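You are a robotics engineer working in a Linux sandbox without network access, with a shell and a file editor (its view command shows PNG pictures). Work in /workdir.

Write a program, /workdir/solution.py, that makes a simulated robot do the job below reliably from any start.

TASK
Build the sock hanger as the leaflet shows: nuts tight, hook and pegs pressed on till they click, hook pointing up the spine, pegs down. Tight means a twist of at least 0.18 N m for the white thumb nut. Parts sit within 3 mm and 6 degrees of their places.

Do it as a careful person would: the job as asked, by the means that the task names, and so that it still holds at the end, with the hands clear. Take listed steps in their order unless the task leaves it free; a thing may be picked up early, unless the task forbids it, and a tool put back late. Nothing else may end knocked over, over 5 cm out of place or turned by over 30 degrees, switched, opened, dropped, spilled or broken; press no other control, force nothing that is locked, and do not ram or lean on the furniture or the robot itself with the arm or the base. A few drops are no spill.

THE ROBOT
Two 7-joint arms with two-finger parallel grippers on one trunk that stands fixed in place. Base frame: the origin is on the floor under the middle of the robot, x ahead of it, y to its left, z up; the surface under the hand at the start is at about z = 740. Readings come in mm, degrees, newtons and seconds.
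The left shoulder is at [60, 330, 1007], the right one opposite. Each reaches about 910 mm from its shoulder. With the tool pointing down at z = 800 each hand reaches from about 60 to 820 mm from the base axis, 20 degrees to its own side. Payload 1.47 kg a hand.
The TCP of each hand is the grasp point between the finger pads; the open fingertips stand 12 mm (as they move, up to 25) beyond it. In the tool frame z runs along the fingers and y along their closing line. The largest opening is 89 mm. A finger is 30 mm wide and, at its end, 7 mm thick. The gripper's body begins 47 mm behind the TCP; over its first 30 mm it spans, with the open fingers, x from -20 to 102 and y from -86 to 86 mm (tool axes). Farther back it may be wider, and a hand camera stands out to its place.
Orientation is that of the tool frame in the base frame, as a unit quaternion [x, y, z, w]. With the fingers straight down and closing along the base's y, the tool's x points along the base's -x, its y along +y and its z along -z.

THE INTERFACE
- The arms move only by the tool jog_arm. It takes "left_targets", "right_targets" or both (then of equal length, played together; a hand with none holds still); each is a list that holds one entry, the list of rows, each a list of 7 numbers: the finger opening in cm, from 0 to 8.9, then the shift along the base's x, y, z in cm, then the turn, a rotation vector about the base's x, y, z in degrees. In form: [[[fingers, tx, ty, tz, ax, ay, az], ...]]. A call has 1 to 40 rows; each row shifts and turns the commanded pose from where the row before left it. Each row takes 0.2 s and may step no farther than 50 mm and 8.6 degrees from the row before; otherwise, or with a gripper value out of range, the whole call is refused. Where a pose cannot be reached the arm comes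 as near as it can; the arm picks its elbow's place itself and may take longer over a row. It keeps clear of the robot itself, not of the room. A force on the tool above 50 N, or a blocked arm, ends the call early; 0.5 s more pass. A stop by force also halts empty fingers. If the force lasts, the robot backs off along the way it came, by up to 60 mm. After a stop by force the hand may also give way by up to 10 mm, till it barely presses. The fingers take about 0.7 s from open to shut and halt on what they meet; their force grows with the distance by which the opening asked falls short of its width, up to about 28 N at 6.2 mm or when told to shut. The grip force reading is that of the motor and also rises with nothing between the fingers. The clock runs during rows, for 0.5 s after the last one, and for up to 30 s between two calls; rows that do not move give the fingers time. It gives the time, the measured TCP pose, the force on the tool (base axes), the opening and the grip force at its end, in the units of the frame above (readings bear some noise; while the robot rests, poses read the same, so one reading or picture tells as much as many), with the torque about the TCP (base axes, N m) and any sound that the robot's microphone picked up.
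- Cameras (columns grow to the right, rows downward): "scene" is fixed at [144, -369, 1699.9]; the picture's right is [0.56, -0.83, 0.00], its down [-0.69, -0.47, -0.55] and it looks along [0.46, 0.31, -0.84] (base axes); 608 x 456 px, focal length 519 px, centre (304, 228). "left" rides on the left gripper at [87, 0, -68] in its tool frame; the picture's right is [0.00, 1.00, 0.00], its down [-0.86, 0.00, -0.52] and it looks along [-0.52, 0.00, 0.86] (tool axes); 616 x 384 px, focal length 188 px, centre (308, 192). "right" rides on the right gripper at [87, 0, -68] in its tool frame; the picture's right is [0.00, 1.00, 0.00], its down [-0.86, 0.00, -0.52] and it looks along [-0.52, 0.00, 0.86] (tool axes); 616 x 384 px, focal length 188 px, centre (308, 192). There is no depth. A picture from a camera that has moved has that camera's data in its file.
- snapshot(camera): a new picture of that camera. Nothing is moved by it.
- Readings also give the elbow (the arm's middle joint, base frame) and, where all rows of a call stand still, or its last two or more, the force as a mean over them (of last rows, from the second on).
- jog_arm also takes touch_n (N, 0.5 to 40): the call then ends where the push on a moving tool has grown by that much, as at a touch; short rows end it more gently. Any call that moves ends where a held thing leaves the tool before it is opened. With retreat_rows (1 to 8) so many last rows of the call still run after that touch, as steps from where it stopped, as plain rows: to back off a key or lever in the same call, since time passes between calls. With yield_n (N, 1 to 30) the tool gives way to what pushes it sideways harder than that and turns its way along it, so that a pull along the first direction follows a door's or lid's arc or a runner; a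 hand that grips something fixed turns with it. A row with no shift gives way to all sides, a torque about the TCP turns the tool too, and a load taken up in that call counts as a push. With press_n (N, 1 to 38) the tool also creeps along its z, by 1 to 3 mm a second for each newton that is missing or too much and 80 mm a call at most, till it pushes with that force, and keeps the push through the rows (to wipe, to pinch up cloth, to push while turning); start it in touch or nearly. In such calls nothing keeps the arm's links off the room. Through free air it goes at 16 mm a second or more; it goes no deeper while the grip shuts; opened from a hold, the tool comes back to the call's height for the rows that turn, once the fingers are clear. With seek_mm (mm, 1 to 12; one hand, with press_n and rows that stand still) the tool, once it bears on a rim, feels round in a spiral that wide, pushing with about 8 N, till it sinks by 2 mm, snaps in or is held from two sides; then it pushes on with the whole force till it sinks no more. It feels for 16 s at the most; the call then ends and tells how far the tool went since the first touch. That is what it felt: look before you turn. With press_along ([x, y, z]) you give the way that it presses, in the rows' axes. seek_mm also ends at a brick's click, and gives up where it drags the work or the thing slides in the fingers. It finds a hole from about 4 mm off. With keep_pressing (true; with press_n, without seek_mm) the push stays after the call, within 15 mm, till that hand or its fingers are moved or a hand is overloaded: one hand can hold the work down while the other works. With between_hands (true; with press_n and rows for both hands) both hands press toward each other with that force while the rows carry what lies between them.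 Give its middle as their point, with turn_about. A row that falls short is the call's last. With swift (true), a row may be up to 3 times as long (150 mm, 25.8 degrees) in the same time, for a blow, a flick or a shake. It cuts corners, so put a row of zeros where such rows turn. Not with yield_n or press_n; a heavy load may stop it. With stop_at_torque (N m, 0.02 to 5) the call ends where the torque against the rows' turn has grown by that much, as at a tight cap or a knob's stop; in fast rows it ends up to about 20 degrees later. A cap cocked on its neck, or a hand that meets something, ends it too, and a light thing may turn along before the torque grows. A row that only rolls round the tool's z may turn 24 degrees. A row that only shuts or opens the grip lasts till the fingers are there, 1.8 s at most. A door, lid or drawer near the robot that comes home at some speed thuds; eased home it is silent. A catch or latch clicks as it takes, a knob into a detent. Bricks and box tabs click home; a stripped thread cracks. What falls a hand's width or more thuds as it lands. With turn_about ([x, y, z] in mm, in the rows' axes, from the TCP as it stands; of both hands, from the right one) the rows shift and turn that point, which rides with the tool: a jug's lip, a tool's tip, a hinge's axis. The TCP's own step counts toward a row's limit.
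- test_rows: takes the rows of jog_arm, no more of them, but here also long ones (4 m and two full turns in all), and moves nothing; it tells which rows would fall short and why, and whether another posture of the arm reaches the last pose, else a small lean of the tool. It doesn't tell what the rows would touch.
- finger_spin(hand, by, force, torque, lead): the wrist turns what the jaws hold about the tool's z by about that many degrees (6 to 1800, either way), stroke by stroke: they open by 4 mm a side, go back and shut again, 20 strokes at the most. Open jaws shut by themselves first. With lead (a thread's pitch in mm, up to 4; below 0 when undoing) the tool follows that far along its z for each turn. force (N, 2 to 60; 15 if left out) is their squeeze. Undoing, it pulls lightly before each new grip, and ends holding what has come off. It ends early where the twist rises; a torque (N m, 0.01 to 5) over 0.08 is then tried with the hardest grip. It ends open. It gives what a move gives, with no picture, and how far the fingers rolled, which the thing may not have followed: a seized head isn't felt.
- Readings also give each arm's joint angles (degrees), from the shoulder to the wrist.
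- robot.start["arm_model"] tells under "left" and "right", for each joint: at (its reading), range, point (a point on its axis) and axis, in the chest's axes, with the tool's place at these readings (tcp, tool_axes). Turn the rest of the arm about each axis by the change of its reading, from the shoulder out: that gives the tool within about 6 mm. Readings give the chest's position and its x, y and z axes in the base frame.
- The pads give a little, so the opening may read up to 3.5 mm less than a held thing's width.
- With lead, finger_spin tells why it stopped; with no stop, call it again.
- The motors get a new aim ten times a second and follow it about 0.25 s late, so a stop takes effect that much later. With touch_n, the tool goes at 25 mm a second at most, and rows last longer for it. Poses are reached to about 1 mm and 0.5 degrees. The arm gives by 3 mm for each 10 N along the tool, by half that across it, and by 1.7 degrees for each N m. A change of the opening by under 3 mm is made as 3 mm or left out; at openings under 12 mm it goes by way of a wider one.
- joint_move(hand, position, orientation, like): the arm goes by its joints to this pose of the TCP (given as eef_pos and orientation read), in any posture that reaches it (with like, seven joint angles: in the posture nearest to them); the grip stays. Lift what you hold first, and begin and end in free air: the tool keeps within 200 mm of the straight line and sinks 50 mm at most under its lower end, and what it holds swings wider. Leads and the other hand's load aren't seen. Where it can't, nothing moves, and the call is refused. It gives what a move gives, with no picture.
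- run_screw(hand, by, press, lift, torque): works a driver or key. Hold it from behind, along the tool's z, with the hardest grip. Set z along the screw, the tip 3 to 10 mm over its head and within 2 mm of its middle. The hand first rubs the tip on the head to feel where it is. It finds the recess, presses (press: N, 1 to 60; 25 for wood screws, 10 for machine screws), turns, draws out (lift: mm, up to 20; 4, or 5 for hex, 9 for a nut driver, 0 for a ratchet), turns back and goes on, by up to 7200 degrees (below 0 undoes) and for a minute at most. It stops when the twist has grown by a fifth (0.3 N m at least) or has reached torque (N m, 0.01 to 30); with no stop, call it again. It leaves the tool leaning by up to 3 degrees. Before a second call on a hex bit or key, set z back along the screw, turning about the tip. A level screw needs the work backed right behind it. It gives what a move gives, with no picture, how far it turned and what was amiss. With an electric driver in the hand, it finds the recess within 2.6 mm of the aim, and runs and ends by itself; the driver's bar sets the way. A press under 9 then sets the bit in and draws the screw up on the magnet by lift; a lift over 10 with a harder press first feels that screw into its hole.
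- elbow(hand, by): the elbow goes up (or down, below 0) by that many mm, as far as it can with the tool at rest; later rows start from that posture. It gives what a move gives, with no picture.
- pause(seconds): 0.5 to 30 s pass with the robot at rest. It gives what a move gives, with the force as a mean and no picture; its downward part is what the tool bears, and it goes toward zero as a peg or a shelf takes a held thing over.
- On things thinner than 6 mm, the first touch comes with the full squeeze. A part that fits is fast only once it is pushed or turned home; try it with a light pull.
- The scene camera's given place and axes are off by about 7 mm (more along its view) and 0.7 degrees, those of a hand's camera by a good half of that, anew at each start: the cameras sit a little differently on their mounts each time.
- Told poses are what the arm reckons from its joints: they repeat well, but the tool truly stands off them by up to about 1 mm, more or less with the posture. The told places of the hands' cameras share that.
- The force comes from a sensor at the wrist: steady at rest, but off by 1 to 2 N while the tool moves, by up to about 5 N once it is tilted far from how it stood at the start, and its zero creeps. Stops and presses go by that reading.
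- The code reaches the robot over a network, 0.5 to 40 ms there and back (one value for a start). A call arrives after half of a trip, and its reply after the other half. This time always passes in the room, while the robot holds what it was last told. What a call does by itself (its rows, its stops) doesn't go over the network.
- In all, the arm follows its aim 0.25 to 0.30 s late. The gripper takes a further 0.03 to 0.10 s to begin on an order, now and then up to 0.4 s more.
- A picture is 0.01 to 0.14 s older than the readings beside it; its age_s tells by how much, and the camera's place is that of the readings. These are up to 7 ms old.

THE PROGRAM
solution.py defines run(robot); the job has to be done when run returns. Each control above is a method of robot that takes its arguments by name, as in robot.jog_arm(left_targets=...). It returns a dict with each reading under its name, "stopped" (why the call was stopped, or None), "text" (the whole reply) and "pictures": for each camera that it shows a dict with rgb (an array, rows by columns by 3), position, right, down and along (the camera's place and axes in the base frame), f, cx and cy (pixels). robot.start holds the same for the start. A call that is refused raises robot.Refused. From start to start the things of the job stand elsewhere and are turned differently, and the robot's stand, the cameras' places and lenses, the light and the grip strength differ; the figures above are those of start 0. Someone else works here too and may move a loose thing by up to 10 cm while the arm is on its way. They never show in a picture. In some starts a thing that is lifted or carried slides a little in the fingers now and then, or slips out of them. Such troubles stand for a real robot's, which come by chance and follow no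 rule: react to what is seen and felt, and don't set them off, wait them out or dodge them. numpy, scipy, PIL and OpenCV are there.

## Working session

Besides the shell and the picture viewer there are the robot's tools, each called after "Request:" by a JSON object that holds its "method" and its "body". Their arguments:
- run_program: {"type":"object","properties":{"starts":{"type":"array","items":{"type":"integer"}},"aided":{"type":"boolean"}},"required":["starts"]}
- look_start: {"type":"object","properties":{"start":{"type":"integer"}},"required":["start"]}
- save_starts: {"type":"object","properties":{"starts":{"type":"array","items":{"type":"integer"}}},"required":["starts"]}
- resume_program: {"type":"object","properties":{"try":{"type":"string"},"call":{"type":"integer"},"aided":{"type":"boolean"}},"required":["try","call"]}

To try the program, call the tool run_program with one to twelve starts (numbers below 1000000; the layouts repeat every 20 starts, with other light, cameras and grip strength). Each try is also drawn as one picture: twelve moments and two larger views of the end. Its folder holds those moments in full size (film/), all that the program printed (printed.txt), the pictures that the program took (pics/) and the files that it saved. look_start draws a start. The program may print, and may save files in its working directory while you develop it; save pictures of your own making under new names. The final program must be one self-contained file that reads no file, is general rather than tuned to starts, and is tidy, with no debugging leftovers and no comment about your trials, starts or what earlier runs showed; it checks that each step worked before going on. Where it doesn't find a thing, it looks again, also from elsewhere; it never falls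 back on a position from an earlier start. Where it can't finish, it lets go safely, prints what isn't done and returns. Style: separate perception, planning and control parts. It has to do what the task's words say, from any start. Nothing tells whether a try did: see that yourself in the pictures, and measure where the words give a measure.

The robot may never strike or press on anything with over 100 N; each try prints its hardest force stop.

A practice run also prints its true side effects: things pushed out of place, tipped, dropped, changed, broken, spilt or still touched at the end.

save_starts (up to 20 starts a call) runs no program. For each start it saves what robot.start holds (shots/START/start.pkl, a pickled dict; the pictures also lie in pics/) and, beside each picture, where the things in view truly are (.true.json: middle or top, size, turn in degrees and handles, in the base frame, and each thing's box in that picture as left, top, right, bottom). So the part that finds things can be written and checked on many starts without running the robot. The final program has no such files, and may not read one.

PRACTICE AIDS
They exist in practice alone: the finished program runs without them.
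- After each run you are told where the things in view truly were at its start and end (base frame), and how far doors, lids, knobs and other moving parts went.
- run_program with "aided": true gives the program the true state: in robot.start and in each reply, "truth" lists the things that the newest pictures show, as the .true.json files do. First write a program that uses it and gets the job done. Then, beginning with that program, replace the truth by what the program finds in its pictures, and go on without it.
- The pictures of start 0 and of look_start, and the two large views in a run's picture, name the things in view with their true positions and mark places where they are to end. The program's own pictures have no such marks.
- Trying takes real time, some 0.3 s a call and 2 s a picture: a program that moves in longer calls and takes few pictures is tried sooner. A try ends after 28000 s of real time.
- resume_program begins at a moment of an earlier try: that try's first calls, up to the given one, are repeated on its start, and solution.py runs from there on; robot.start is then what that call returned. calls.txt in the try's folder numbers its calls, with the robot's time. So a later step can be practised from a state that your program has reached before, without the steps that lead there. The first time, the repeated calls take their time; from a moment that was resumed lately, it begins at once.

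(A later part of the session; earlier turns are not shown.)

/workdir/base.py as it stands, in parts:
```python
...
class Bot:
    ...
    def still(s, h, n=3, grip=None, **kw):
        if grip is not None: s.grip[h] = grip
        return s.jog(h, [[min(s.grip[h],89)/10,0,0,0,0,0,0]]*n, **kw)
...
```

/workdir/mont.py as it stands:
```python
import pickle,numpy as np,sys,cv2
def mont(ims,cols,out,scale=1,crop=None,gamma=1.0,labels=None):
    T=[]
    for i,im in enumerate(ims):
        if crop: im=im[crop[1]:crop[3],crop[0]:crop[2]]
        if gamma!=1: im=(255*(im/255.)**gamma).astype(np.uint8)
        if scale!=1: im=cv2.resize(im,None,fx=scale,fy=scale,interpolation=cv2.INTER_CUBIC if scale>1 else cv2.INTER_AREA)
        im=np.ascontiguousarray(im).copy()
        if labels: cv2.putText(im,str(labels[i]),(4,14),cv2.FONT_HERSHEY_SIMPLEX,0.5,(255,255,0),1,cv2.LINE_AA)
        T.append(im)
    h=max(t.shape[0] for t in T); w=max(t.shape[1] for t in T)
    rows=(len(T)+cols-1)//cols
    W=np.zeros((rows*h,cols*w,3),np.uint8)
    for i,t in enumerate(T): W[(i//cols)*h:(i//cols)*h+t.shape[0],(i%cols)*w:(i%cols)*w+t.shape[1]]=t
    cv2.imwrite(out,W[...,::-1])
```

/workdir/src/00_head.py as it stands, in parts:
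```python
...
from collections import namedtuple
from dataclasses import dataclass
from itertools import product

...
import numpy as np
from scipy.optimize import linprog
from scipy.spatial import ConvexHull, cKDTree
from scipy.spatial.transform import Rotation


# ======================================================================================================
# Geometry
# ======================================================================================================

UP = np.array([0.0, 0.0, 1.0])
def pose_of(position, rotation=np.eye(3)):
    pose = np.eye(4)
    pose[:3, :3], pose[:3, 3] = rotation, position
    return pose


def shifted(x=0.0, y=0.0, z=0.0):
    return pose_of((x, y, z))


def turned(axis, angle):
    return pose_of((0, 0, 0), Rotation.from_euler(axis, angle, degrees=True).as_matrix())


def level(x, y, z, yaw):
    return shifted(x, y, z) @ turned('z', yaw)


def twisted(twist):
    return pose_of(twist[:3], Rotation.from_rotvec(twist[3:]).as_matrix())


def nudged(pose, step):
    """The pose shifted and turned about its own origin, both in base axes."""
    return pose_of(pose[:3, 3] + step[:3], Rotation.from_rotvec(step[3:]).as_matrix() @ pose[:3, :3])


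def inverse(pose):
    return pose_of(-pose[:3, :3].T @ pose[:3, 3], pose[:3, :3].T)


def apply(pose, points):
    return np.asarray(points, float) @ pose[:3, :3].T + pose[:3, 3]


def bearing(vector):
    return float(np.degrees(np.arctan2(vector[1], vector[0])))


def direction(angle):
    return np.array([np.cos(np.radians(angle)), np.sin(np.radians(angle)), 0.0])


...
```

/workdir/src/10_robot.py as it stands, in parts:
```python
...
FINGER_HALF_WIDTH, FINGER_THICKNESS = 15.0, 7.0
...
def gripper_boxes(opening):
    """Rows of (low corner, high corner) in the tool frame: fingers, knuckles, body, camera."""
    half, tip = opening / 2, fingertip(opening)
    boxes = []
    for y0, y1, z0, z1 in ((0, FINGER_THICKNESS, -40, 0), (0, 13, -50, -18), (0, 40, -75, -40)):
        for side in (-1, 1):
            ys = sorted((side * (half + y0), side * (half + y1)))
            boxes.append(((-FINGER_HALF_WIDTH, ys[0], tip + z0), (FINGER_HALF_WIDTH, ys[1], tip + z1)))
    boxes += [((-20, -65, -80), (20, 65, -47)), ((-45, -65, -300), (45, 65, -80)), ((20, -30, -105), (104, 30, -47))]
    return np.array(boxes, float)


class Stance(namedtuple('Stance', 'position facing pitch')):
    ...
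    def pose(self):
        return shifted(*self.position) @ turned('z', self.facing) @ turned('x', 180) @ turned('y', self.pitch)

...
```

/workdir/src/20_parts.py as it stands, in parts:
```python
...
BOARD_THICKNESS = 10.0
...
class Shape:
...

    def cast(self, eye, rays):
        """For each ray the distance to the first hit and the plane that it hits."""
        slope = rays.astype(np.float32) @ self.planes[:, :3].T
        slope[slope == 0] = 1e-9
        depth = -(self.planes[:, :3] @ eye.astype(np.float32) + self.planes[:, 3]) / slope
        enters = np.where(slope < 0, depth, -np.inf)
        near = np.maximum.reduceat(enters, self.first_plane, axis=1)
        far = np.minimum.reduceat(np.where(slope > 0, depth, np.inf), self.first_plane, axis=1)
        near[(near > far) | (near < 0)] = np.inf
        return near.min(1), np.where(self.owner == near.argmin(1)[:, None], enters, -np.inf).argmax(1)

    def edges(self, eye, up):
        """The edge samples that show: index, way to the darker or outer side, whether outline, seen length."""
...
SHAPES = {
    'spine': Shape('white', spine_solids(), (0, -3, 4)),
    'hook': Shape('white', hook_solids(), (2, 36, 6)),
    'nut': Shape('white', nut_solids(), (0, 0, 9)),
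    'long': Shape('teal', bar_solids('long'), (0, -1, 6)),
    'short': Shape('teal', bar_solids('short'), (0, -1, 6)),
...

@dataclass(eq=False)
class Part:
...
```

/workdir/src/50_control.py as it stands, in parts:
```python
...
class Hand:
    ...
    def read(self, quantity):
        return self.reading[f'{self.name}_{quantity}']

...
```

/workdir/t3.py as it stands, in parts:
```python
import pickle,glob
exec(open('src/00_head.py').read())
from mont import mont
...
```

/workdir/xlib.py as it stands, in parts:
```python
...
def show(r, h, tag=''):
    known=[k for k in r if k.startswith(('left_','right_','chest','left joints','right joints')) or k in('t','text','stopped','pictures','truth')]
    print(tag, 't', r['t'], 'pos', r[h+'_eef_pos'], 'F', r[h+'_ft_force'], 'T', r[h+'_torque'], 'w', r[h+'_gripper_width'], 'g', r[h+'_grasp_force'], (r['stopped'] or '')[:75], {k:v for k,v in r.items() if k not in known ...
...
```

```bash
cd /workdir; sed -n '/^def run/,$p' runs/013_start0/solution.py; echo ======; cut -c1-200 runs/013_start0/printed.txt | tail -24; echo =====; for r in 006 007 008 009; do grep -n -B6 -A6 "keep_pressing" runs/${r}_start0/solution.py | cut -c1-220 | head -24; done | head -50
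```

```text
def run(robot):
    b = X(robot); h='left'; b.grip[h]=0
    b.still(h,1,grip=40); b.up(h,60)
    B=flat(566,46,750,-91)
    for guess,pin,off in ((flat(524,-125,750,-34),85,(0,1.2,0)),(flat(639,-121,750,84),36,(1.8,-1,0))):
        P=b.locate(h,'peg',guess@T((0,25.7,0)),200,dist=120)
        rel=b.grasp(h,P,(0,-13,1.5),pyaw(P)-90,32,19)
        rel=b.inhand(h,'peg',rel)
        G=B@T((pin,-15,0))
        b.over(h,rel,T((-60,0,0))@G,35)
        v=b.look(h,'bar'); B,q=fit(SHAPE['long'],B,[v],sig=FLAT); print('bar',ps(B),q)
        G=B@T((pin,-15,0))
        p,R=b.over(h,rel,T(off)@G,12); b.look(h,'over')
        r=b.still(h,5,press_n=5,seek_mm=3); show(r,h,'seek'+str((apply(b.tool(h),rel[:3,3])-G[:3,3]).round(1)))
        G=T(np.r_[(apply(b.tool(h),rel[:3,3])-G[:3,3])[:2],0])@G
        press(b,h,G,.35,[6,5,5,5,5,5,5,4])
        P=b.locate(h,'peg',G,180,dist=120); pegtruth(b,G)
    rel=b.grasp(h,P,(0,-40,1.5),pyaw(P)-90,26,12) if 0 else None
    g=apply(P,np.array([0,-45,2+25.3])); y=pyaw(P)-90
    b.goy(h,g+[0,0,30],y,grip=22); b.goy(h,g,y)
    for i in range(4):
        r=b.jog(h,[[2.2,0,.3,0,0,0,0],[2.2]+[0]*6]); show(r,h,'side')
    b.up(h,50); b.locate(h,'peg',G,180,dist=120); pegtruth(b,G)
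    b.save()
======
   off [0.4 1.  0.3]
down t 231.8 pos [626.6, -120.3, 777.4] F [0.3, 0.0, 0.4] T [0.0, 0.05, 0.0] w 31.9 g 0.0  
shut t 232.7 pos [626.5, -120.3, 777.4] F [0.3, -0.1, 0.3] T [0.0, 0.05, -0.01] w 18.9 g 27.5  
lifted t 233.8 pos [625.0, -119.6, 822.0] F [0.3, 0.1, 0.2] T [-0.01, 0.05, 0.0] w 18.9 g 28.1  
inhand peg [14.21, -0.22, 27.34, -179.78, -0.24, 90.11] -> [14.36, -0.91, 27.34, -179.78, -0.24, 89.21] 0.56
go err left [475.   9. 812.] 178.0942444616601 [ 1.7 -1.   1. ] 0.1 [68.5, 26.6, -33.1, 113.8, 20.1, 45.4, 22.0]
   off [ 1.9 -1.   0.8]
bar [564.31, 45.29, 750.0, -0.0, -0.0, -90.85] 0.7434379378596516
go err left [536.   8. 789.] 178.36230267739458 [ 2.2 -1.2  0.4] 0.3 [59.4, 37.3, -29.5, 100.9, 24.0, 48.1, 17.1]
   off [ 1.8 -0.7  0.4]
seek[ 0.9 -3.8  0.7] t 249.5 pos [535.6, 5.3, 778.2] F [-0.1, -0.1, 2.2] T [0.02, -0.04, 0.0] w 18.9 g 27.8 stopped in row 5 (left hand): it sank and bears again, or is held from two  {'the left tool 
press[ 0.1  0.5 -2.5] t 255.7 pos [540.8, 6.4, 787.8] F [-0.1, 0.4, 6.8] T [0.02, 0.02, 0.0] w 0.0 g 22.3  
press[-0.   0.5 -2.7] t 256.8 pos [540.7, 6.4, 787.6] F [0.5, 0.0, 11.7] T [0.01, -0.05, 0.01] w 0.0 g 21.9  
press[ 0.2  0.5 -2.9] t 257.9 pos [540.9, 6.4, 787.4] F [-1.2, 0.1, 18.4] T [0.0, -0.07, 0.0] w 0.0 g 22.1  
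press[ 0.2  0.6 -3.5] t 259.0 pos [540.9, 6.5, 786.8] F [-3.7, 1.7, 26.0] T [0.07, -0.1, 0.0] w 0.0 g 21.6  {'heard': 'snap'}
back [ 0.2 -0.2  0.2]
locate peg [547.02, 5.67, 750.0, -0.0, -0.0, -90.03] 0.93
  truth [([557.0, 42.0, 757.0], -91.0, 0), ([522.0, 6.0, 756.0], -90.0, 0)]
side t 264.3 pos [502.7, 9.0, 777.3] F [0.2, -0.2, 0.1] T [0.02, 0.02, 0.0] w 22.0 g 0.0  
side t 265.2 pos [502.3, 11.2, 777.1] F [0.3, -0.4, -0.1] T [0.03, 0.04, 0.0] w 22.0 g 0.3  
side t 266.1 pos [502.2, 15.2, 777.1] F [0.5, -0.2, -0.1] T [0.01, 0.08, -0.01] w 22.0 g 0.4  
side t 267.1 pos [502.0, 17.5, 777.0] F [0.2, -0.2, -0.2] T [0.0, 0.04, -0.01] w 22.0 g 0.1  
locate peg [549.55, 4.25, 750.0, -0.0, -0.0, -94.53] 0.2
  truth [([558.0, 48.0, 757.0], -94.0, 0), ([521.0, 14.0, 756.0], -93.0, 0)]
=====
```

```bash
cd /workdir; sed -n '/^def press/,/^def run/p' runs/013_start0/solution.py; cut -c1-200 runs/013_start0/printed.txt | sed -n 1,18p; grep -l "keep_pressing" runs/*/solution.py; grep -l finger_spin runs/*/solution.py
```

```text
def press(b,h,G,slant,steps):
    p,R=b.cmd[h]
    b.still(h,1,grip=28); b.up(h,18); b.still(h,1,grip=0)
    p=apply(G,np.array([0,-9,15+25.3])); b.go(h,p,R); b.still(h,1)
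    a=np.radians(heading(h,p)); d=np.array([-slant*np.cos(a),-slant*np.sin(a),-1])
    for s in steps:
        r=b.jog(h,[[0,*(d*s/20),0,0,0]]*2+[[0]*7]); show(r,h,'press'+str((b.pose(h)[0]-p).round(1)))
        if r.get('heard') or r['stopped'] or r[h+'_ft_force'][2]>40: break
    b.go(h,p+[0,0,10],R,step=20); b.still(h,1); print('back',(b.pose(h)[0]-b.cmd[h][0]).round(1))
def run(robot):
resync [-2.2  1.  -4.6]
locate peg [537.69, -104.2, 750.0, -0.0, -0.0, -34.29] 0.96
down t 196.2 pos [530.7, -114.9, 777.4] F [-0.2, 0.0, 0.0] T [0.01, -0.03, -0.01] w 31.9 g 0.1  
shut t 197.1 pos [530.7, -115.0, 777.4] F [-0.1, -0.1, 0.0] T [0.02, -0.03, -0.02] w 18.9 g 27.6  
lifted t 198.2 pos [530.7, -114.7, 822.5] F [0.3, -0.2, -0.1] T [0.03, 0.04, 0.0] w 18.9 g 27.6  
inhand peg [12.98, -0.19, 27.34, -179.75, 0.26, 89.98] -> [13.91, -0.39, 27.34, -179.75, 0.27, 89.2] 0.54
bar [565.43, 45.14, 750.0, -0.0, -0.0, -91.11] 0.7090314722074901
seek[ 1.5 -0.2  1.2] t 207.1 pos [536.2, -39.7, 778.5] F [0.3, -0.2, 0.9] T [0.01, 0.05, -0.01] w 18.9 g 28.1 stopped in row 5 (left hand): it sank and bears again, or is held from two  {'the left too
press[-0.4  0.3 -2.6] t 212.8 pos [540.9, -39.3, 787.7] F [0.0, -0.6, 4.3] T [0.07, -0.02, -0.01] w 0.0 g 22.1  
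press[-0.5  0.3 -2.8] t 214.0 pos [540.8, -39.3, 787.5] F [-0.6, 0.2, 10.6] T [0.07, -0.02, 0.0] w 0.0 g 22.4  
press[-0.6  0.4 -3. ] t 215.1 pos [540.7, -39.2, 787.3] F [-0.4, 0.4, 16.6] T [0.05, -0.07, 0.01] w 0.0 g 22.1  
press[-0.6  0.4 -3.1] t 216.2 pos [540.7, -39.2, 787.2] F [-2.8, 2.1, 24.1] T [0.12, 0.04, -0.01] w 0.0 g 22.1  
press[-0.7  0.3 -3. ] t 217.3 pos [540.6, -39.3, 787.3] F [-3.0, 2.8, 30.1] T [0.12, 0.11, -0.04] w 0.0 g 21.6  
press[-0.7  0.3 -3.5] t 218.4 pos [540.6, -39.3, 786.8] F [-4.9, 4.2, 36.0] T [0.12, 0.13, -0.04] w 0.0 g 22.2  {'heard': 'snap'}
back [-0.3  0.  -0.2]
locate peg [548.13, -39.32, 750.0, -0.0, -0.0, -91.5] 0.91
  truth [([523.0, -38.0, 756.0], -92.0, 0)]
locate peg [612.45, -119.02, 750.0, -0.0, 0.0, 84.27] 0.91
runs/010_start0/solution.py
runs/009_start0/solution.py
runs/010_start0/solution.py
```

```bash
cd /workdir; sed -n '/^def run/,$p' runs/010_start0/solution.py; cut -c1-330 runs/010_start0/printed.txt; grep -n "spine" runs/00[4-8]_start0/solution.py | grep -i "grasp\|put" | head
```

```text
def run(robot):
    b = X(robot); h='left'; b.grip[h]=0
    g='right'
    R=down(89,-25)
    corner=np.array([15,0,25.3])
    p=np.array([563.6,46-138,762])-R@corner
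    b.goy(g,p+[0,0,150],89,-25,grip=0)
    b.goy(g,p+[0,0,6],89,-25)
    r=b.still(g,5,press_n=10,keep_pressing=True); show(r,g,'hold')
    tr(b,h,('nut','spine'))
    for i in range(3):
        r=b.last=robot.finger_spin(hand=h,by=1080,force=15,torque=0.25,lead=1.25)
        show(r,h,'spin'); show(r,g,'   holder'); print(r['text'][-200:])
        tr(b,h,('nut','spine'))
        if r['fingers rolled']<1070: break
    b.save()
hold t 192.9 pos [565.7, -84.4, 790.8] F [-2.5, -4.1, 9.3] T [-0.16, 0.16, 0.03] w 0.0 g 21.7  
   truth [('spine', [628.0, 46.0, 763.0], -91.0, 0), ('nut', [566.0, 46.0, 780.0], 128.0, 0), ('nut', [593.0, 216.0, 759.0], -106.0, 0)]
spin t 254.4 pos [567.2, 47.9, 799.0] F [0.2, -0.1, 0.4] T [0.01, 0.03, -0.01] w 41.9 g 0.1  {'fingers rolled': 1080.0, 'strokes': 7}
   holder t 254.4 pos [567.1, -82.5, 790.8] F [-1.2, -2.1, 9.9] T [-0.09, 0.14, 0.05] w 0.0 g 22.0  {'fingers rolled': 1080.0, 'strokes': 7}
3.8, 38.1, 34.4, 79.9]
right_elbow: [236.0, -276.1, 1241.1]
chest position: [-0.4, 0.1, 1006.9]
chest axes: [[1.0, 0.0, 0.0002], [0.0, 1.0, 0.0], [-0.0002, 0.0, 1.0]]
fingers rolled: 1080.0
strokes: 7
   truth [('spine', [629.0, 45.0, 763.0], -93.0, 0), ('nut', [567.0, 48.0, 777.0], 122.0, 0), ('nut', [593.0, 216.0, 759.0], -106.0, 0)]
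spin t 332.7 pos [567.3, 48.8, 797.8] F [0.3, -0.1, 0.1] T [0.01, 0.04, 0.0] w 41.9 g 0.0 the twist at the wrist rose to the torque asked for {'fingers rolled': 1048.0, 'strokes': 8}
   holder t 332.7 pos [567.6, -81.6, 790.6] F [0.1, -0.6, 10.4] T [-0.04, 0.1, 0.07] w 0.0 g 22.2 the twist at the wrist rose to the torque asked for {'fingers rolled': 1048.0, 'strokes': 8}
hest position: [-0.4, 0.1, 1006.9]
chest axes: [[1.0, 0.0, 0.0002], [0.0, 1.0, 0.0], [-0.0002, 0.0, 1.0]]
fingers rolled: 1048.0
strokes: 8
stopped: the twist at the wrist rose to the torque asked for
   truth [('spine', [630.0, 49.0, 764.0], -91.0, 0), ('nut', [568.0, 50.0, 773.0], 134.0, 0), ('nut', [593.0, 216.0, 759.0], -106.0, 0)]
runs/005_start0/solution.py:387:    rel=b.grasp(h,P,(0,-18,0.8),pyaw(P)+90,40,22); rel=b.inhand(h,'spine',rel)
```

```bash
cd /workdir; python3 - <<'E'
s=open('src/20_parts.py').read()
s=s[:s.index("@dataclass(eq=False)")]+'''KIT = {'spine': 1, 'short': 1, 'long': 1, 'nut': 2, 'hook': 1, 'peg': 10}


@dataclass(eq=False)
class Part:
    kind: str
    pose: np.ndarray
    blur: float = np.inf        # mm per pixel of the sharpest picture that it was fitted to

    @property
    def shape(self):
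        return SHAPES[self.kind]

    @property
    def middle(self):
        return apply(self.pose, self.shape.middle)

    @property
    def cloud(self):
        return apply(self.pose, self.shape.cloud)

    @property
    def hull(self):
        return apply(self.pose, self.shape.hull)

    @property
    def bodies(self):
        return [apply(self.pose, body) for body in self.shape.bodies]

    def at(self, pose):
        return Part(self.kind, pose, self.blur)
'''
s=s.replace('''    def cast(self, eye, rays):''','''    def toppled(self, pose):
        """The pose turned as the part would tip over on level ground, until it lies still."""
        arms = (self.hull - self.weight_at) @ pose[:3, :3].T
        turn = Rotation.identity()
        for _ in range(150):
            foot = min(turn.apply(arms), key=lambda arm: arm[2])
            axis = np.cross(foot, UP)
            turn = Rotation.from_rotvec(0.02 * axis / np.linalg.norm(arms, axis=1).max() ** 0.5
                                        / max(np.linalg.norm(axis), 1e-6) ** 0.5) * turn
        return pose_of(pose[:3, 3], turn.as_matrix() @ pose[:3, :3])

    def cast(self, eye, rays):''')
open('src/20_parts.py','w').write(s)
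E
cat > src/30_perception.py <<'E'


# ======================================================================================================
# Perception: pictures and the fitting of models to them
# ======================================================================================================

Matches = namedtuple('Matches', 'points pixels normals offset strength length gradient')

# How far a fit may shift (mm) and turn (rad) a part: one that lies on known ground, one that may be tilted,
# the assembly as a hand's camera sees it, and, in tool axes, a part between the fingers.
LYING = (50, 50, 0.01, 1e-4, 1e-4, 1)
ANYHOW = (50, 50, 6, 0.4, 0.4, 1)
ANCHORED = (50, 50, 0.7, 0.003, 0.003, 1)
IN_HAND = (4, 1, 0.7, 0.005, 0.05, 0.03)
WIDE_SEARCH, NARROW_SEARCH = (7, 5, 3, 2, 1.5, 1.5), (3, 2, 1.5, 1.5)


def square(size):
    return np.ones((size, size), np.uint8)


def fill(mask, corners, value):
    cv2.fillConvexPoly(mask, cv2.convexHull(np.round(corners * 8).clip(-1e5, 1e5).astype(np.int32)), value, shift=3)


def sample(image, pixels, interpolation=cv2.INTER_LINEAR, border=cv2.BORDER_CONSTANT):
    return cv2.remap(image, pixels.astype(np.float32), None, interpolation, borderMode=border)


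def without_colour_cast(rgb):
    r, g, b = cv2.split(cv2.GaussianBlur(rgb, (0, 0), 0.7))
    total = r + g + b + 20
    grey = (np.abs(r + b - 2 * g) < 0.08 * total) & (np.abs(r - b) < 0.07 * total) & (total > 140) & (total < 700)
    if grey.sum() < 500:
        return rgb
    cast = np.median(rgb[grey] / total[grey, None], axis=0)
    return rgb * (cast.mean() / cast)


class Picture:
    """A hand camera's picture: its colour classes and the signals in which the parts' edges show."""

    def __init__(self, shot, mount):
        self.focal, self.centre = shot['f'], np.array([shot['cx'], shot['cy']]) - 0.5
        u, _, vt = np.linalg.svd(np.c_[shot['right'], shot['down'], shot['along']])
        self.told = pose_of(shot['position'], u @ vt)
        self.pose = self.told @ twisted(mount)

        rgb = without_colour_cast(shot['rgb'].astype(np.float32))
        r, g, b = cv2.split(rgb)
        magenta = 4 * (r + b - 2 * g) / (cv2.GaussianBlur(r + g + b, (0, 0), 3) + 30)
        self.signals = {'pink': magenta, 'teal': -magenta, 'white': np.log(b + 12), 'shade': np.log(rgb.mean(2) + 12)}

        r, g, b = cv2.split(cv2.GaussianBlur(rgb, (0, 0), 0.7))
        total = r + g + b + 20
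        magenta, yellow, teal = (r + b - 2 * g) / total, (r - b) / total, (g - r) / total
        bright = b > 1.35 * cv2.morphologyEx(b, cv2.MORPH_OPEN, square(65)) + 15
        classes = {'pink': magenta > 0.085, 'teal': teal > 0.055,
                   'wood': (yellow > 0.06) & (magenta < 0.04) & (magenta > -0.15),
                   'white': bright & (np.abs(magenta) < 0.05) & (np.abs(yellow) < 0.05) & (teal < 0.04)}
        self.classes = {name: cv2.morphologyEx(mask.astype(np.uint8), cv2.MORPH_OPEN, square(2))
                        for name, mask in classes.items()}
        self.clear = np.zeros(r.shape, np.uint8)
        self.clear[2:int(self.centre[1] + 0.69 * self.focal), 2:-2] = 1      # the gripper's body fills the rest

    @property
    def eye(self):
        return self.pose[:3, 3]

    def project(self, points):
        local = (points - self.eye) @ self.pose[:3, :3]
        return self.centre + self.focal * local[..., :2] / np.maximum(local[..., 2:], 1)

    def rays(self, pixels):
        flat = (pixels - self.centre) / self.focal
        return np.concatenate([flat, np.ones_like(flat[..., :1])], -1) @ self.pose[:3, :3].T

    def ground(self, pixels, z):
        rays = self.rays(pixels)
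        return self.eye + rays * (z - self.eye[2]) / np.minimum(rays[..., 2:], -1e-3)

    def blur(self, point):
        """Millimetres per pixel at a point on the bench."""
        ray = point - self.eye
        return ray @ ray / self.focal / max(-ray[2], 1)

    def is_clear(self, points):
        return sample(self.clear, self.project(points)[None], cv2.INTER_NEAREST)[0] > 0

    def silhouette(self, bodies, margin=0):
        mask = np.zeros_like(self.clear)
        for body in bodies:
            if ((body - self.eye) @ self.pose[:3, 2]).min() > 10:
                fill(mask, self.project(body), 1)
        return cv2.dilate(mask, square(2 * margin + 1))

    def behind(self, bodies):
        """This picture with all that the convex bodies hide left out."""
        rest = copy(self)
        rest.clear = self.clear & (1 - self.silhouette(bodies, margin=2))
        return rest

    def shows(self, part):
        return self.is_clear(part.cloud).mean()

    def cover(self, part):
        """The share of the part's silhouette that has its colour."""
        inside = (self.silhouette(part.bodies) & self.clear) > 0
        return self.classes[part.shape.colour][inside].mean() if inside.any() else 0.0

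    def matches(self, part, reach):
        """For each edge sample of the model, the picture's edge within `reach` pixels across it."""
        shape, rotation = part.shape, part.pose[:3, :3]
        index, side, is_outline, length = shape.edges(apply(inverse(part.pose), self.eye), rotation[2])
        points = apply(part.pose, shape.points[index])
        seen = self.is_clear(points) if len(index) else np.zeros(0, bool)
        if seen.sum() < 5:
            return None
        index, side, is_outline, length, points = (values[seen] for values in (index, side, is_outline, length, points))
        pixels = self.project(points)
        along = self.project(points + 0.1 * shape.tangent[index] @ rotation.T) - pixels
        outward = self.project(points + 0.1 * side @ rotation.T) - pixels
        normals = np.c_[-along[:, 1], along[:, 0]] / np.maximum(np.linalg.norm(along, axis=1), 1e-9)[:, None]
        normals *= np.sign((outward * normals).sum(1))[:, None]

        steps = np.arange(-reach - 1.5, reach + 1.51, 0.5)
        across = pixels[:, None] + steps[:, None] * normals[:, None]
        colour, shade = (sample(self.signals[name], across, cv2.INTER_CUBIC, cv2.BORDER_REPLICATE)
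                         for name in (shape.colour, 'shade'))
        profile = np.where(is_outline[:, None], colour, shade)
        fall = (profile[:, :-4] + profile[:, 1:-3] - profile[:, 3:-1] - profile[:, 4:]) / 2
        before, peak, after, steps = fall[:, :-2], fall[:, 1:-1], fall[:, 2:], steps[3:-3]
        merit = np.where((peak >= before) & (peak > after), peak, 0) * np.exp(-0.5 * (steps / reach) ** 2)
        best = np.arange(len(merit)), merit.argmax(1)
        bend = np.minimum(before[best] - 2 * peak[best] + after[best], -1e-6)
        offset = steps[best[1]] + np.clip(0.25 * (before[best] - after[best]) / bend, -0.25, 0.25)
        strength = np.clip((np.where(merit[best] > 0, peak[best], 0) - 0.04) / 0.2, 0, 1)

        scale = self.focal / ((points - self.eye) @ self.pose[:3, 2])
        gradient = np.c_[normals, -(normals * (pixels - self.centre)).sum(1) / self.focal] * scale[:, None]
        return Matches(points, pixels, normals, offset, strength, np.minimum(length * scale, 2),
                       gradient @ self.pose[:3, :3].T)


def fit(parts, pictures, freedom, reaches=WIDE_SEARCH, axes=np.eye(3)):
    """Moves the parts as one rigid body until their edges meet those in the pictures."""
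    pivot, moved = np.mean([part.middle for part in parts], axis=0), np.zeros(6)
    turned_axes = np.kron(np.eye(2), axes)
    prior = turned_axes @ np.diag(1 / np.square(freedom)) @ turned_axes.T
    for reach in reaches:
        normal, pull = prior.copy(), -prior @ moved
        for part, picture in product(parts, pictures):
            if found := picture.matches(part, reach):
                weight = 0.3 * found.strength * found.length / (1 + (found.offset / (0.35 * reach)) ** 2) ** 2
                jacobian = np.c_[found.gradient, np.cross(found.points - pivot, found.gradient)]
                normal += jacobian.T @ (jacobian * weight[:, None])
                pull += jacobian.T @ (weight * found.offset)
        step = np.linalg.solve(normal, pull)
        motion = nudged(shifted(*pivot), step) @ shifted(*-pivot)
        for part in parts:
            part.pose = motion @ part.pose
        pivot, moved = pivot + step[:3], moved + step


def agreement(part, pictures):
    """The share of the model's visible edges that the pictures bear out."""
    found = [matches for picture in pictures if (matches := picture.matches(part, 1.5))]
    borne_out = sum((m.length * np.minimum(2 * m.strength, 1) * np.exp(-(m.offset / 0.8) ** 2)).sum() for m in found)
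    return borne_out / (sum(m.length.sum() for m in found) + 20)


def best_fit(guesses, pictures, freedom):
    for guess in guesses:
        fit([guess], pictures, freedom)
    return max(guesses, key=lambda guess: agreement(guess, pictures))


@cache
def stencils(kind, cell):
    """The part's outline from above, about its middle, at yaws fine enough for a first guess."""
    shape = SHAPES[kind]
    half = int(shape.radius / cell) + 1
    found = []
    for yaw in np.linspace(0, 360, 1 if kind == 'nut' else 2 * int(shape.radius * 0.45), endpoint=False):
        stencil = np.zeros((2 * half + 1, 2 * half + 1), np.float32)
        for body in shape.bodies:
            fill(stencil, apply(turned('z', yaw), body - shape.middle)[:, :2] / cell + half, 1)
        found.append((yaw, stencil))
    return found


def explain_blob(picture, blob, kinds, bench, cell=2.5):
    """The parts, lying flat, whose outlines make up a blob of their colour."""
    z = bench.board_z + 3
    spots = picture.ground(np.argwhere(blob)[:, ::-1], z)
    margin = max(SHAPES[kind].radius for kind in kinds) + 10
    low, high = spots.min(0) - margin, spots.max(0) + margin
    x, y = np.meshgrid(np.arange(low[0], high[0], cell), np.arange(low[1], high[1], cell))
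    cells = np.dstack([x, y, np.full_like(x, z)])
    votes = sample(np.where(blob, 1, -0.7 * picture.clear).astype(np.float32), picture.project(cells))
    parts = []
    while len(parts) < 4:
        ranked = []
        for kind in kinds:
            for yaw, stencil in stencils(kind, cell):
                _, score, _, (column, row) = cv2.minMaxLoc(cv2.matchTemplate(votes, stencil, cv2.TM_CCORR))
                if score > 0.2 * stencil.sum():
                    ranked.append((score, kind, yaw, row, column, stencil))
        if not ranked:
            break
        _, kind, yaw, row, column, stencil = max(ranked, key=lambda entry: entry[0])
        size = len(stencil)
        votes[row:row + size, column:column + size][cv2.dilate(stencil, square(5)) > 0] = -0.2
        guesses = [bench.laid(kind, turned('z', yaw + flip), picture.eye, cells[row + size // 2, column + size // 2])
                   for flip in (0, 180)]
        parts.append(best_fit(guesses, [picture], LYING))
    return parts


def calibrated_mount(sightings, mount):
    """A camera's true seat on its hand, from (picture, part, fitted part) of level parts seen from several sides."""
    pictures = list({id(picture): picture for picture, _, _ in sightings}.values())
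    parts = list({id(part): part for _, part, _ in sightings}.values())
    records = []
    for picture, part, fitted in sightings:
        found = picture.matches(fitted, 1.5)
        records.append((picture, pictures.index(picture), parts.index(part), apply(inverse(fitted.pose), found.points),
                        found.pixels + found.normals * found.offset[:, None], found.normals,
                        np.sqrt(found.strength * found.length)))

    def residuals(values):
        slacks, places = np.split(values[6:].reshape(-1, 3), [len(pictures)])
        errors = [12 * slacks.ravel(), 0.2 * values[:3], 100 * values[3:6]]
        for picture, view, index, points, pixels, normals, weight in records:
            camera = shifted(*slacks[view]) @ picture.told @ twisted(values[:6])
            x, y, yaw = places[index]
            local = apply(inverse(camera) @ parts[index].pose @ level(x, y, 0, yaw), points)
            miss = picture.centre + picture.focal * local[:, :2] / local[:, 2:] - pixels
            errors.append(weight * (miss * normals).sum(1))
        return np.concatenate(errors)

    start = np.r_[mount, np.zeros(3 * (len(pictures) + len(parts)))]
    return least_squares(residuals, start, loss='soft_l1', f_scale=0.5, x_scale='jac', max_nfev=40).x[:6]


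# ======================================================================================================
# Perception: the bench and the parts on it
# ======================================================================================================

GRID_CELL, GRID_CORNER, GRID_SIZE = 3.0, np.array([120.0, -900.0]), (600, 330)
LEAFLET_HEIGHT, LEAFLET_LEAN = 275.0, 0.2


def grid_points(z):
    rows, columns = np.indices(GRID_SIZE)
    return np.dstack([GRID_CORNER[0] + GRID_CELL * columns, GRID_CORNER[1] + GRID_CELL * rows, np.full(GRID_SIZE, z)])


def regions(mask, least_area):
    """The outlines of a grid mask's regions in mm, the largest first."""
    outlines = cv2.findContours(mask.astype(np.uint8), cv2.RETR_EXTERNAL, cv2.CHAIN_APPROX_SIMPLE)[0]
    outlines = [(GRID_CORNER + GRID_CELL * outline[:, 0]).astype(np.float32) for outline in outlines]
    return sorted((outline for outline in outlines if cv2.contourArea(outline) > least_area),
                  key=cv2.contourArea, reverse=True)


def side_planes(outline):
    """Upright planes (normal, offset) round an outline's convex hull, facing outward."""
    return np.insert(ConvexHull(outline).equations, 2, 0.0, axis=1)


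def outside(planes, points):
    """How far the points are outside a convex solid; below zero within it."""
    return (points @ planes[:, :3].T + planes[:, 3]).max(-1)


class Bench:
    """The wooden table, the dark board on it, and what stands in the hands' way: leaflet and side walls."""

    def __init__(self, pictures, board_z):
        self.board_z, self.table_z = board_z, board_z - BOARD_THICKNESS
        cells = grid_points(board_z)
        seen, wood = np.zeros(GRID_SIZE), np.zeros(GRID_SIZE)
        for picture in pictures:
            pixels = picture.project(cells)
            seen += sample(picture.clear, pixels, cv2.INTER_NEAREST)
            wood += sample(picture.classes['wood'] & picture.clear, pixels, cv2.INTER_NEAREST)
        is_wood = cv2.morphologyEx((wood > 0.5 * seen).astype(np.uint8), cv2.MORPH_OPEN, square(3))
        top = regions(is_wood, 20000)
        if not top:
            raise Setback('the table is not in view')
        self.table = side_planes(np.vstack(top))
        on_table = outside(self.table, cells) < -GRID_CELL

        def patches(mask):
            return regions(cv2.morphologyEx((mask & on_table).astype(np.uint8), cv2.MORPH_OPEN, square(17)), 8000)

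        boards = [cv2.boxPoints(cv2.minAreaRect(outline)) for outline in patches(wood < 0.5 * seen)
                  if cv2.contourArea(outline) > 100000]
        if not boards:
            raise Setback('the board is not in view')
        corners = min(boards, key=lambda box: box[:, 0].mean())
        self.board = side_planes(corners) - (0, 0, 0, GRID_CELL / 2)
        self.ahead = bearing(max(self.board, key=lambda plane: plane[0]))

        self.standing = [self._wedge(outline) for outline in patches((wood == 0) & (outside(self.board, cells) > 15))]
        for side in (-90, 90):
            normal = direction(self.ahead + side)
            self.standing.append(np.r_[-normal, (np.vstack(top) @ normal[:2]).max()][None])

    def _wedge(self, outline):
        planes = side_planes(outline)
        lean = np.where(planes[:, 0] < -0.9, LEAFLET_LEAN, 0)
        planes[:, 2], planes[:, 3] = lean, planes[:, 3] - lean * self.table_z
        return np.vstack([planes, (0, 0, 1, -self.table_z - LEAFLET_HEIGHT)])

    def ground_z(self, points, margin=0.0):
        return np.where(outside(self.board, points) < margin, self.board_z, self.table_z)

    def room(self, points):
        """The least distance of the points from leaflet and walls."""
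        return min(outside(planes, points).min() for planes in self.standing)

    def open_view(self, picture):
        """The pixels that show the table or what lies on it."""
        rows, columns = picture.clear.shape
        ends = picture.ground(np.dstack(np.meshgrid(np.arange(1.5, columns, 4), np.arange(1.5, rows, 4))), self.board_z)
        is_open = outside(self.table, ends) < 8
        for planes, share in product(self.standing[:-2], np.linspace(0.2, 1, 17)):
            is_open &= outside(planes, picture.eye + share * (ends - picture.eye)) > 2
        return cv2.resize(is_open.astype(np.uint8), (columns, rows), interpolation=cv2.INTER_NEAREST) & picture.clear

    def laid(self, kind, attitude, eye, spot):
        """The part in that attitude on the ground, with its middle on the ray from `eye` through `spot`."""
        shape = SHAPES[kind]
        z = self.ground_z(spot) - apply(attitude, shape.hull - shape.middle)[:, 2].min()
        middle = eye + (spot - eye) * (z - eye[2]) / (spot[2] - eye[2])
        return Part(kind, shifted(*middle) @ attitude @ shifted(*-shape.middle))

    def bears_level(self, part):
        """Whether the part lies wholly on the table, or with its weight well on the board."""
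        return (outside(self.board, apply(part.pose, part.shape.weight_at)) < -10
                or outside(self.board, part.cloud).min() > 4)
E
cat > src/00_head.py.new <<'E'
E
python3 - <<'E'
s=open('src/00_head.py').read()
s=s.replace('''from dataclasses import dataclass
from itertools''','''from copy import copy
from dataclasses import dataclass
from functools import cache
from itertools''').replace("import linprog","import least_squares").replace('''import Rotation

''','''import Rotation


class Setback(Exception):
    """A step didn't go as planned; the job looks again and tries anew."""

''',1)
open('src/00_head.py','w').write(s)
E
rm src/00_head.py.new
cat > dev.py <<'E'
"""development helpers: loads the sources and replays logged pictures"""
import glob,pickle,time
for f in sorted(glob.glob('/workdir/src/*.py')): exec(compile(open(f).read(),f,'exec'))
from mont import mont
np.set_printoptions(suppress=True,precision=2,linewidth=200)
NAME={'white hanger spine':'spine','long teal bar':'long','short teal bar':'short','pink hanger peg':'peg','white hanger hook':'hook','white thumb nut':'nut'}
CENTRE=dict(spine=(0,0,13.5),long=(0,-6,7),short=(0,-6,7),peg=(0,-25.7,6),hook=(0,33,8),nut=(0,0,9))
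def boxes_of(tool,opening):
    return [apply(tool,np.array(list(product(*b.T)))) for b in gripper_boxes(opening)]
def pic(l,mount=np.zeros(6)):
    return Picture(l,mount).behind(boxes_of(l['tool'],l['opening'])[:6])
def overlay(parts,p,rgb,size=300,pad=12):
    ms=[m for q in parts if (m:=p.matches(q,1.5))]
    if not ms: return np.zeros((10,10,3),np.uint8)
    uv=np.vstack([m.pixels for m in ms])
    x0,y0=np.maximum(uv.min(0)-pad,0).astype(int); x1,y1=(uv.max(0)+pad).astype(int)
    im=(255*(rgb[y0:y1,x0:x1]/255.)**.65).astype(np.uint8); s=size/max(im.shape[:2])
    im=cv2.resize(im,None,fx=s,fy=s,interpolation=cv2.INTER_CUBIC)
    for m in ms:
        for q,o,w in zip(m.pixels,m.offset,m.strength):
            cv2.circle(im,tuple((((q-(x0,y0)+.5)*s-.5)*8).round().astype(int)),7,(0,255,0) if w>.2 and abs(o)<.8 else (255,0,0),-1,cv2.LINE_AA,3)
    return im
def draw_bench(b,parts=(),s=.4):
    im=np.full((int(1000*s),int(1800*s),3),255,np.uint8)
    X,Y=np.meshgrid(1120-np.arange(im.shape[0])/s,900-np.arange(im.shape[1])/s,indexing='ij'); P=np.dstack([X,Y,0*X+b.table_z])
    im[outside(b.table,P)<0]=(220,190,130); im[outside(b.board,P)<0]=(60,60,70)
    for pl in b.standing: im[outside(pl,P)<0]//=np.array([1,2,2],np.uint8)
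    for q in parts:
        for body in q.bodies: fill(im,np.c_[(900-body[:,1])*s,(1120-body[:,0])*s],dict(pink=(255,60,160),teal=(0,200,180),white=(255,255,255))[q.shape.colour])
    return im
E
cat > t4.py <<'E'
from dev import *
out=[]
for s in (1,6,11,13):
    L=pickle.load(open(f'runs/014_start{s}/log.pkl','rb'))
    t=time.time(); P=[pic(l) for l in L if l['tag']=='survey']; t1=time.time()
    b=Bench(P,750.); print(s,t1-t,time.time()-t1,b.ahead,b.board[:,3],len(b.standing))
    out.append(draw_bench(b,s=.34))
    p=P[6]; o=(L[6]['rgb']*.5).astype(np.uint8); z=b.open_view(p)>0
    o[~z]//=3
    for c,col in dict(pink=(255,0,200),teal=(0,255,200),white=(255,255,255)).items(): o[(p.classes[c]>0)&z]=col
    out.append(o[:340])
mont(out,2,'v/a.png',scale=.9)
E
python3 t4.py
```

```text
1 0.2015678882598877 0.11320376396179199 -0.0 [-244.5 -721.5  412.5 -541.5] 3
6 0.14429497718811035 0.11029410362243652 -0.0 [-334.5 -769.5  460.5 -451.5] 2
11 0.13150238990783691 0.060236215591430664 -0.0 [ 412.5 -241.5 -541.5 -718.5] 3
13 0.1457819938659668 0.10518860816955566 -0.0 [-403.5 -769.5  460.5 -373.5] 3
```

View /workdir/v/a.png

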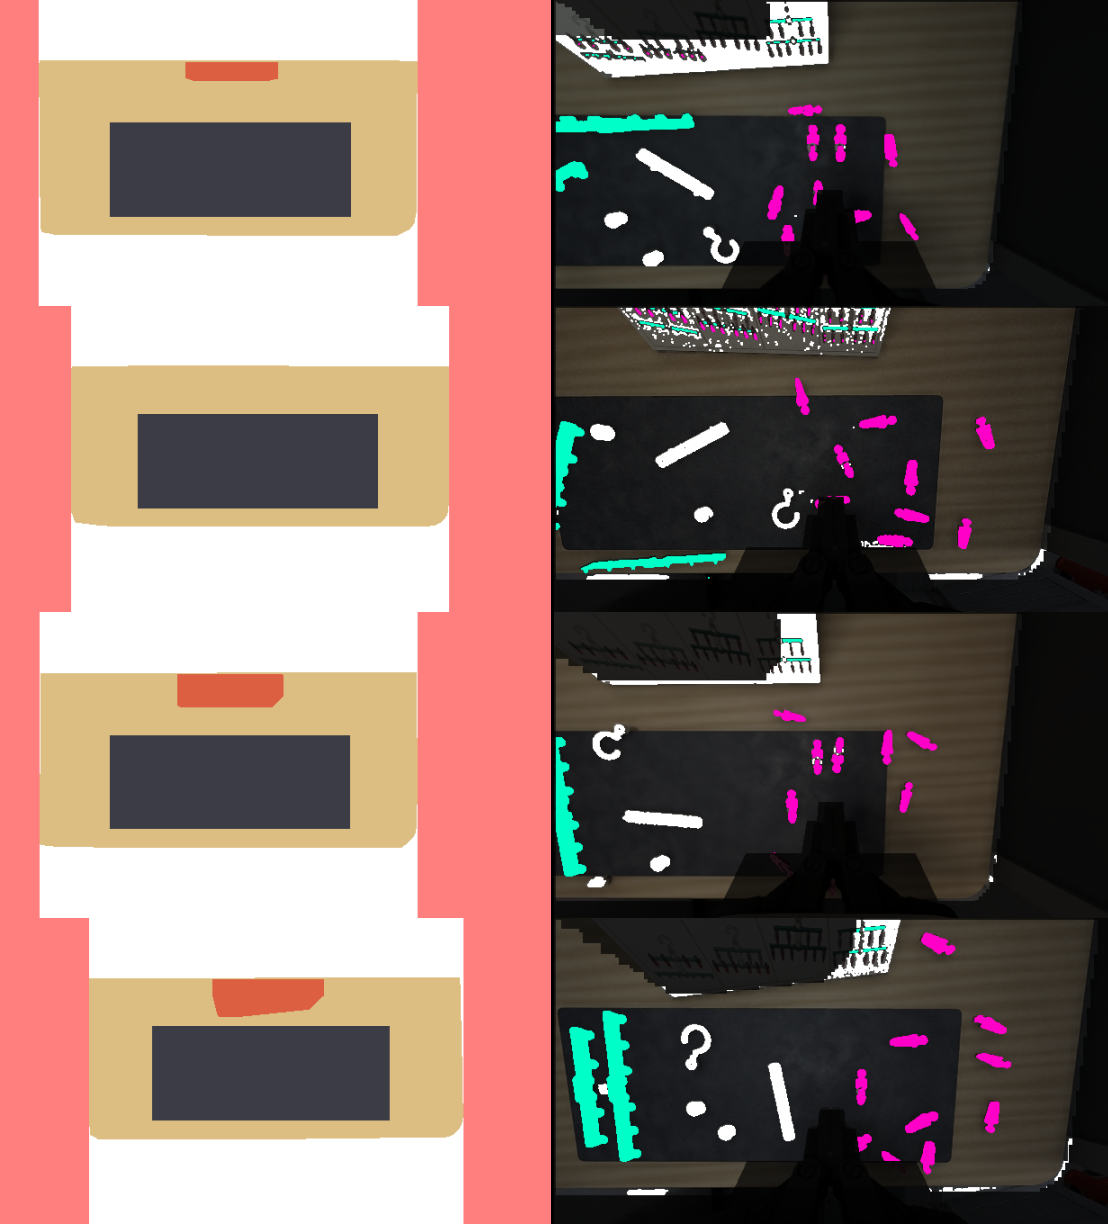

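```bash
cd /workdir; python3 - <<'E'
s=open('src/30_perception.py').read()
s=s.replace('''        def patches(mask):
            return regions(cv2.morphologyEx((mask & on_table).astype(np.uint8), cv2.MORPH_OPEN, square(17)), 8000)

        boards = [cv2.boxPoints(cv2.minAreaRect(outline)) for outline in patches(wood < 0.5 * seen)
                  if cv2.contourArea(outline) > 100000]
        if not boards:
            raise Setback('the board is not in view')
        corners = min(boards, key=lambda box: box[:, 0].mean())
        self.board = side_planes(corners) - (0, 0, 0, GRID_CELL / 2)
        self.ahead = bearing(max(self.board, key=lambda plane: plane[0]))

        self.standing = [self._wedge(outline) for outline in patches((wood == 0) & (outside(self.board, cells) > 15))]
''','''        covered = ((wood <= 0.5 * seen) & on_table).astype(np.uint8)
        boards = regions(cv2.morphologyEx(covered, cv2.MORPH_OPEN, square(25)), 100000)
        if not boards:
            raise Setback('the board is not in view')
        self.board = side_planes(cv2.boxPoints(cv2.minAreaRect(boards[0]))) - (0, 0, 0, GRID_CELL / 2)
        self.ahead = bearing(max(self.board, key=lambda plane: plane[0]))

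        covered[outside(self.board, cells) < 20] = 0
        self.standing = [self._wedge(outline)
                         for outline in regions(cv2.morphologyEx(covered, cv2.MORPH_OPEN, square(11)), 10000)]
''')
s=s.replace('''        planes = side_planes(outline)
        lean''','''        planes = side_planes(np.vstack([outline, outline + 150 * direction(self.ahead)[:2]]))
        lean''')
open('src/30_perception.py','w').write(s)
s=open('src/10_robot.py').read()
s=s.replace('''((0, FINGER_THICKNESS, -40, 0), (0, 13, -50, -18), (0, 40, -75, -40))''','''((0, FINGER_THICKNESS, -40, 0), (0, 13, -50, -18), (0, 24, -60, -42), (0, 40, -75, -54))''')
open('src/10_robot.py','w').write(s)
E
sed -i 's/\[:6\])$/[:8])/' dev.py
cat > t5.py <<'E'
from dev import *
out=[]
L=pickle.load(open(f'runs/014_start6/log.pkl','rb'))
ls=[L[2]]
L=pickle.load(open(f'runs/013_start0/log.pkl','rb'))
for l in L:
    r=l['read']; l['tool']=pose_of(r['left_eef_pos'],Rotation.from_quat(r['left_orientation']).as_matrix()); l['opening']=r['left_gripper_width']
print([(l['tag'],l['opening']) for l in L][:12])
ls+=[L[0],L[1],L[3]]
for l in ls:
    p=pic(l); o=(255*(l['rgb']/255)**.5).astype(np.uint8)
    cv2.drawContours(o,cv2.findContours(p.clear,cv2.RETR_LIST,cv2.CHAIN_APPROX_NONE)[0],-1,(255,255,0),1); out.append(o)
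mont(out,2,'v/b.png',scale=.9)
E
python3 t5.py; python3 t4.py;  python3 -c "
import cv2; a=cv2.imread('v/a.png'); cv2.imwrite('v/a.png',cv2.resize(a,None,fx=.6,fy=.6,interpolation=cv2.INTER_AREA))"
```

```text
[('peg', 40.0), ('held peg', 18.9), ('bar', 18.9), ('over', 18.9), ('peg', 0.0), ('peg', 0.0), ('held peg', 18.9), ('bar', 18.9), ('over', 18.9), ('peg', 0.0), ('peg', 22.0)]
1 0.16724729537963867 0.09751558303833008 -0.0 [-229.5 -721.5  412.5 -544.5] 3
6 0.13379287719726562 0.06751537322998047 -0.0 [-334.5 -769.5  460.5 -445.5] 3
11 0.12344002723693848 0.05338335037231445 -0.0 [-232.5 -721.5  412.5 -544.5] 3
13 0.1303553581237793 0.06544041633605957 -0.0 [-373.5 -769.5  460.5 -403.5] 3
```

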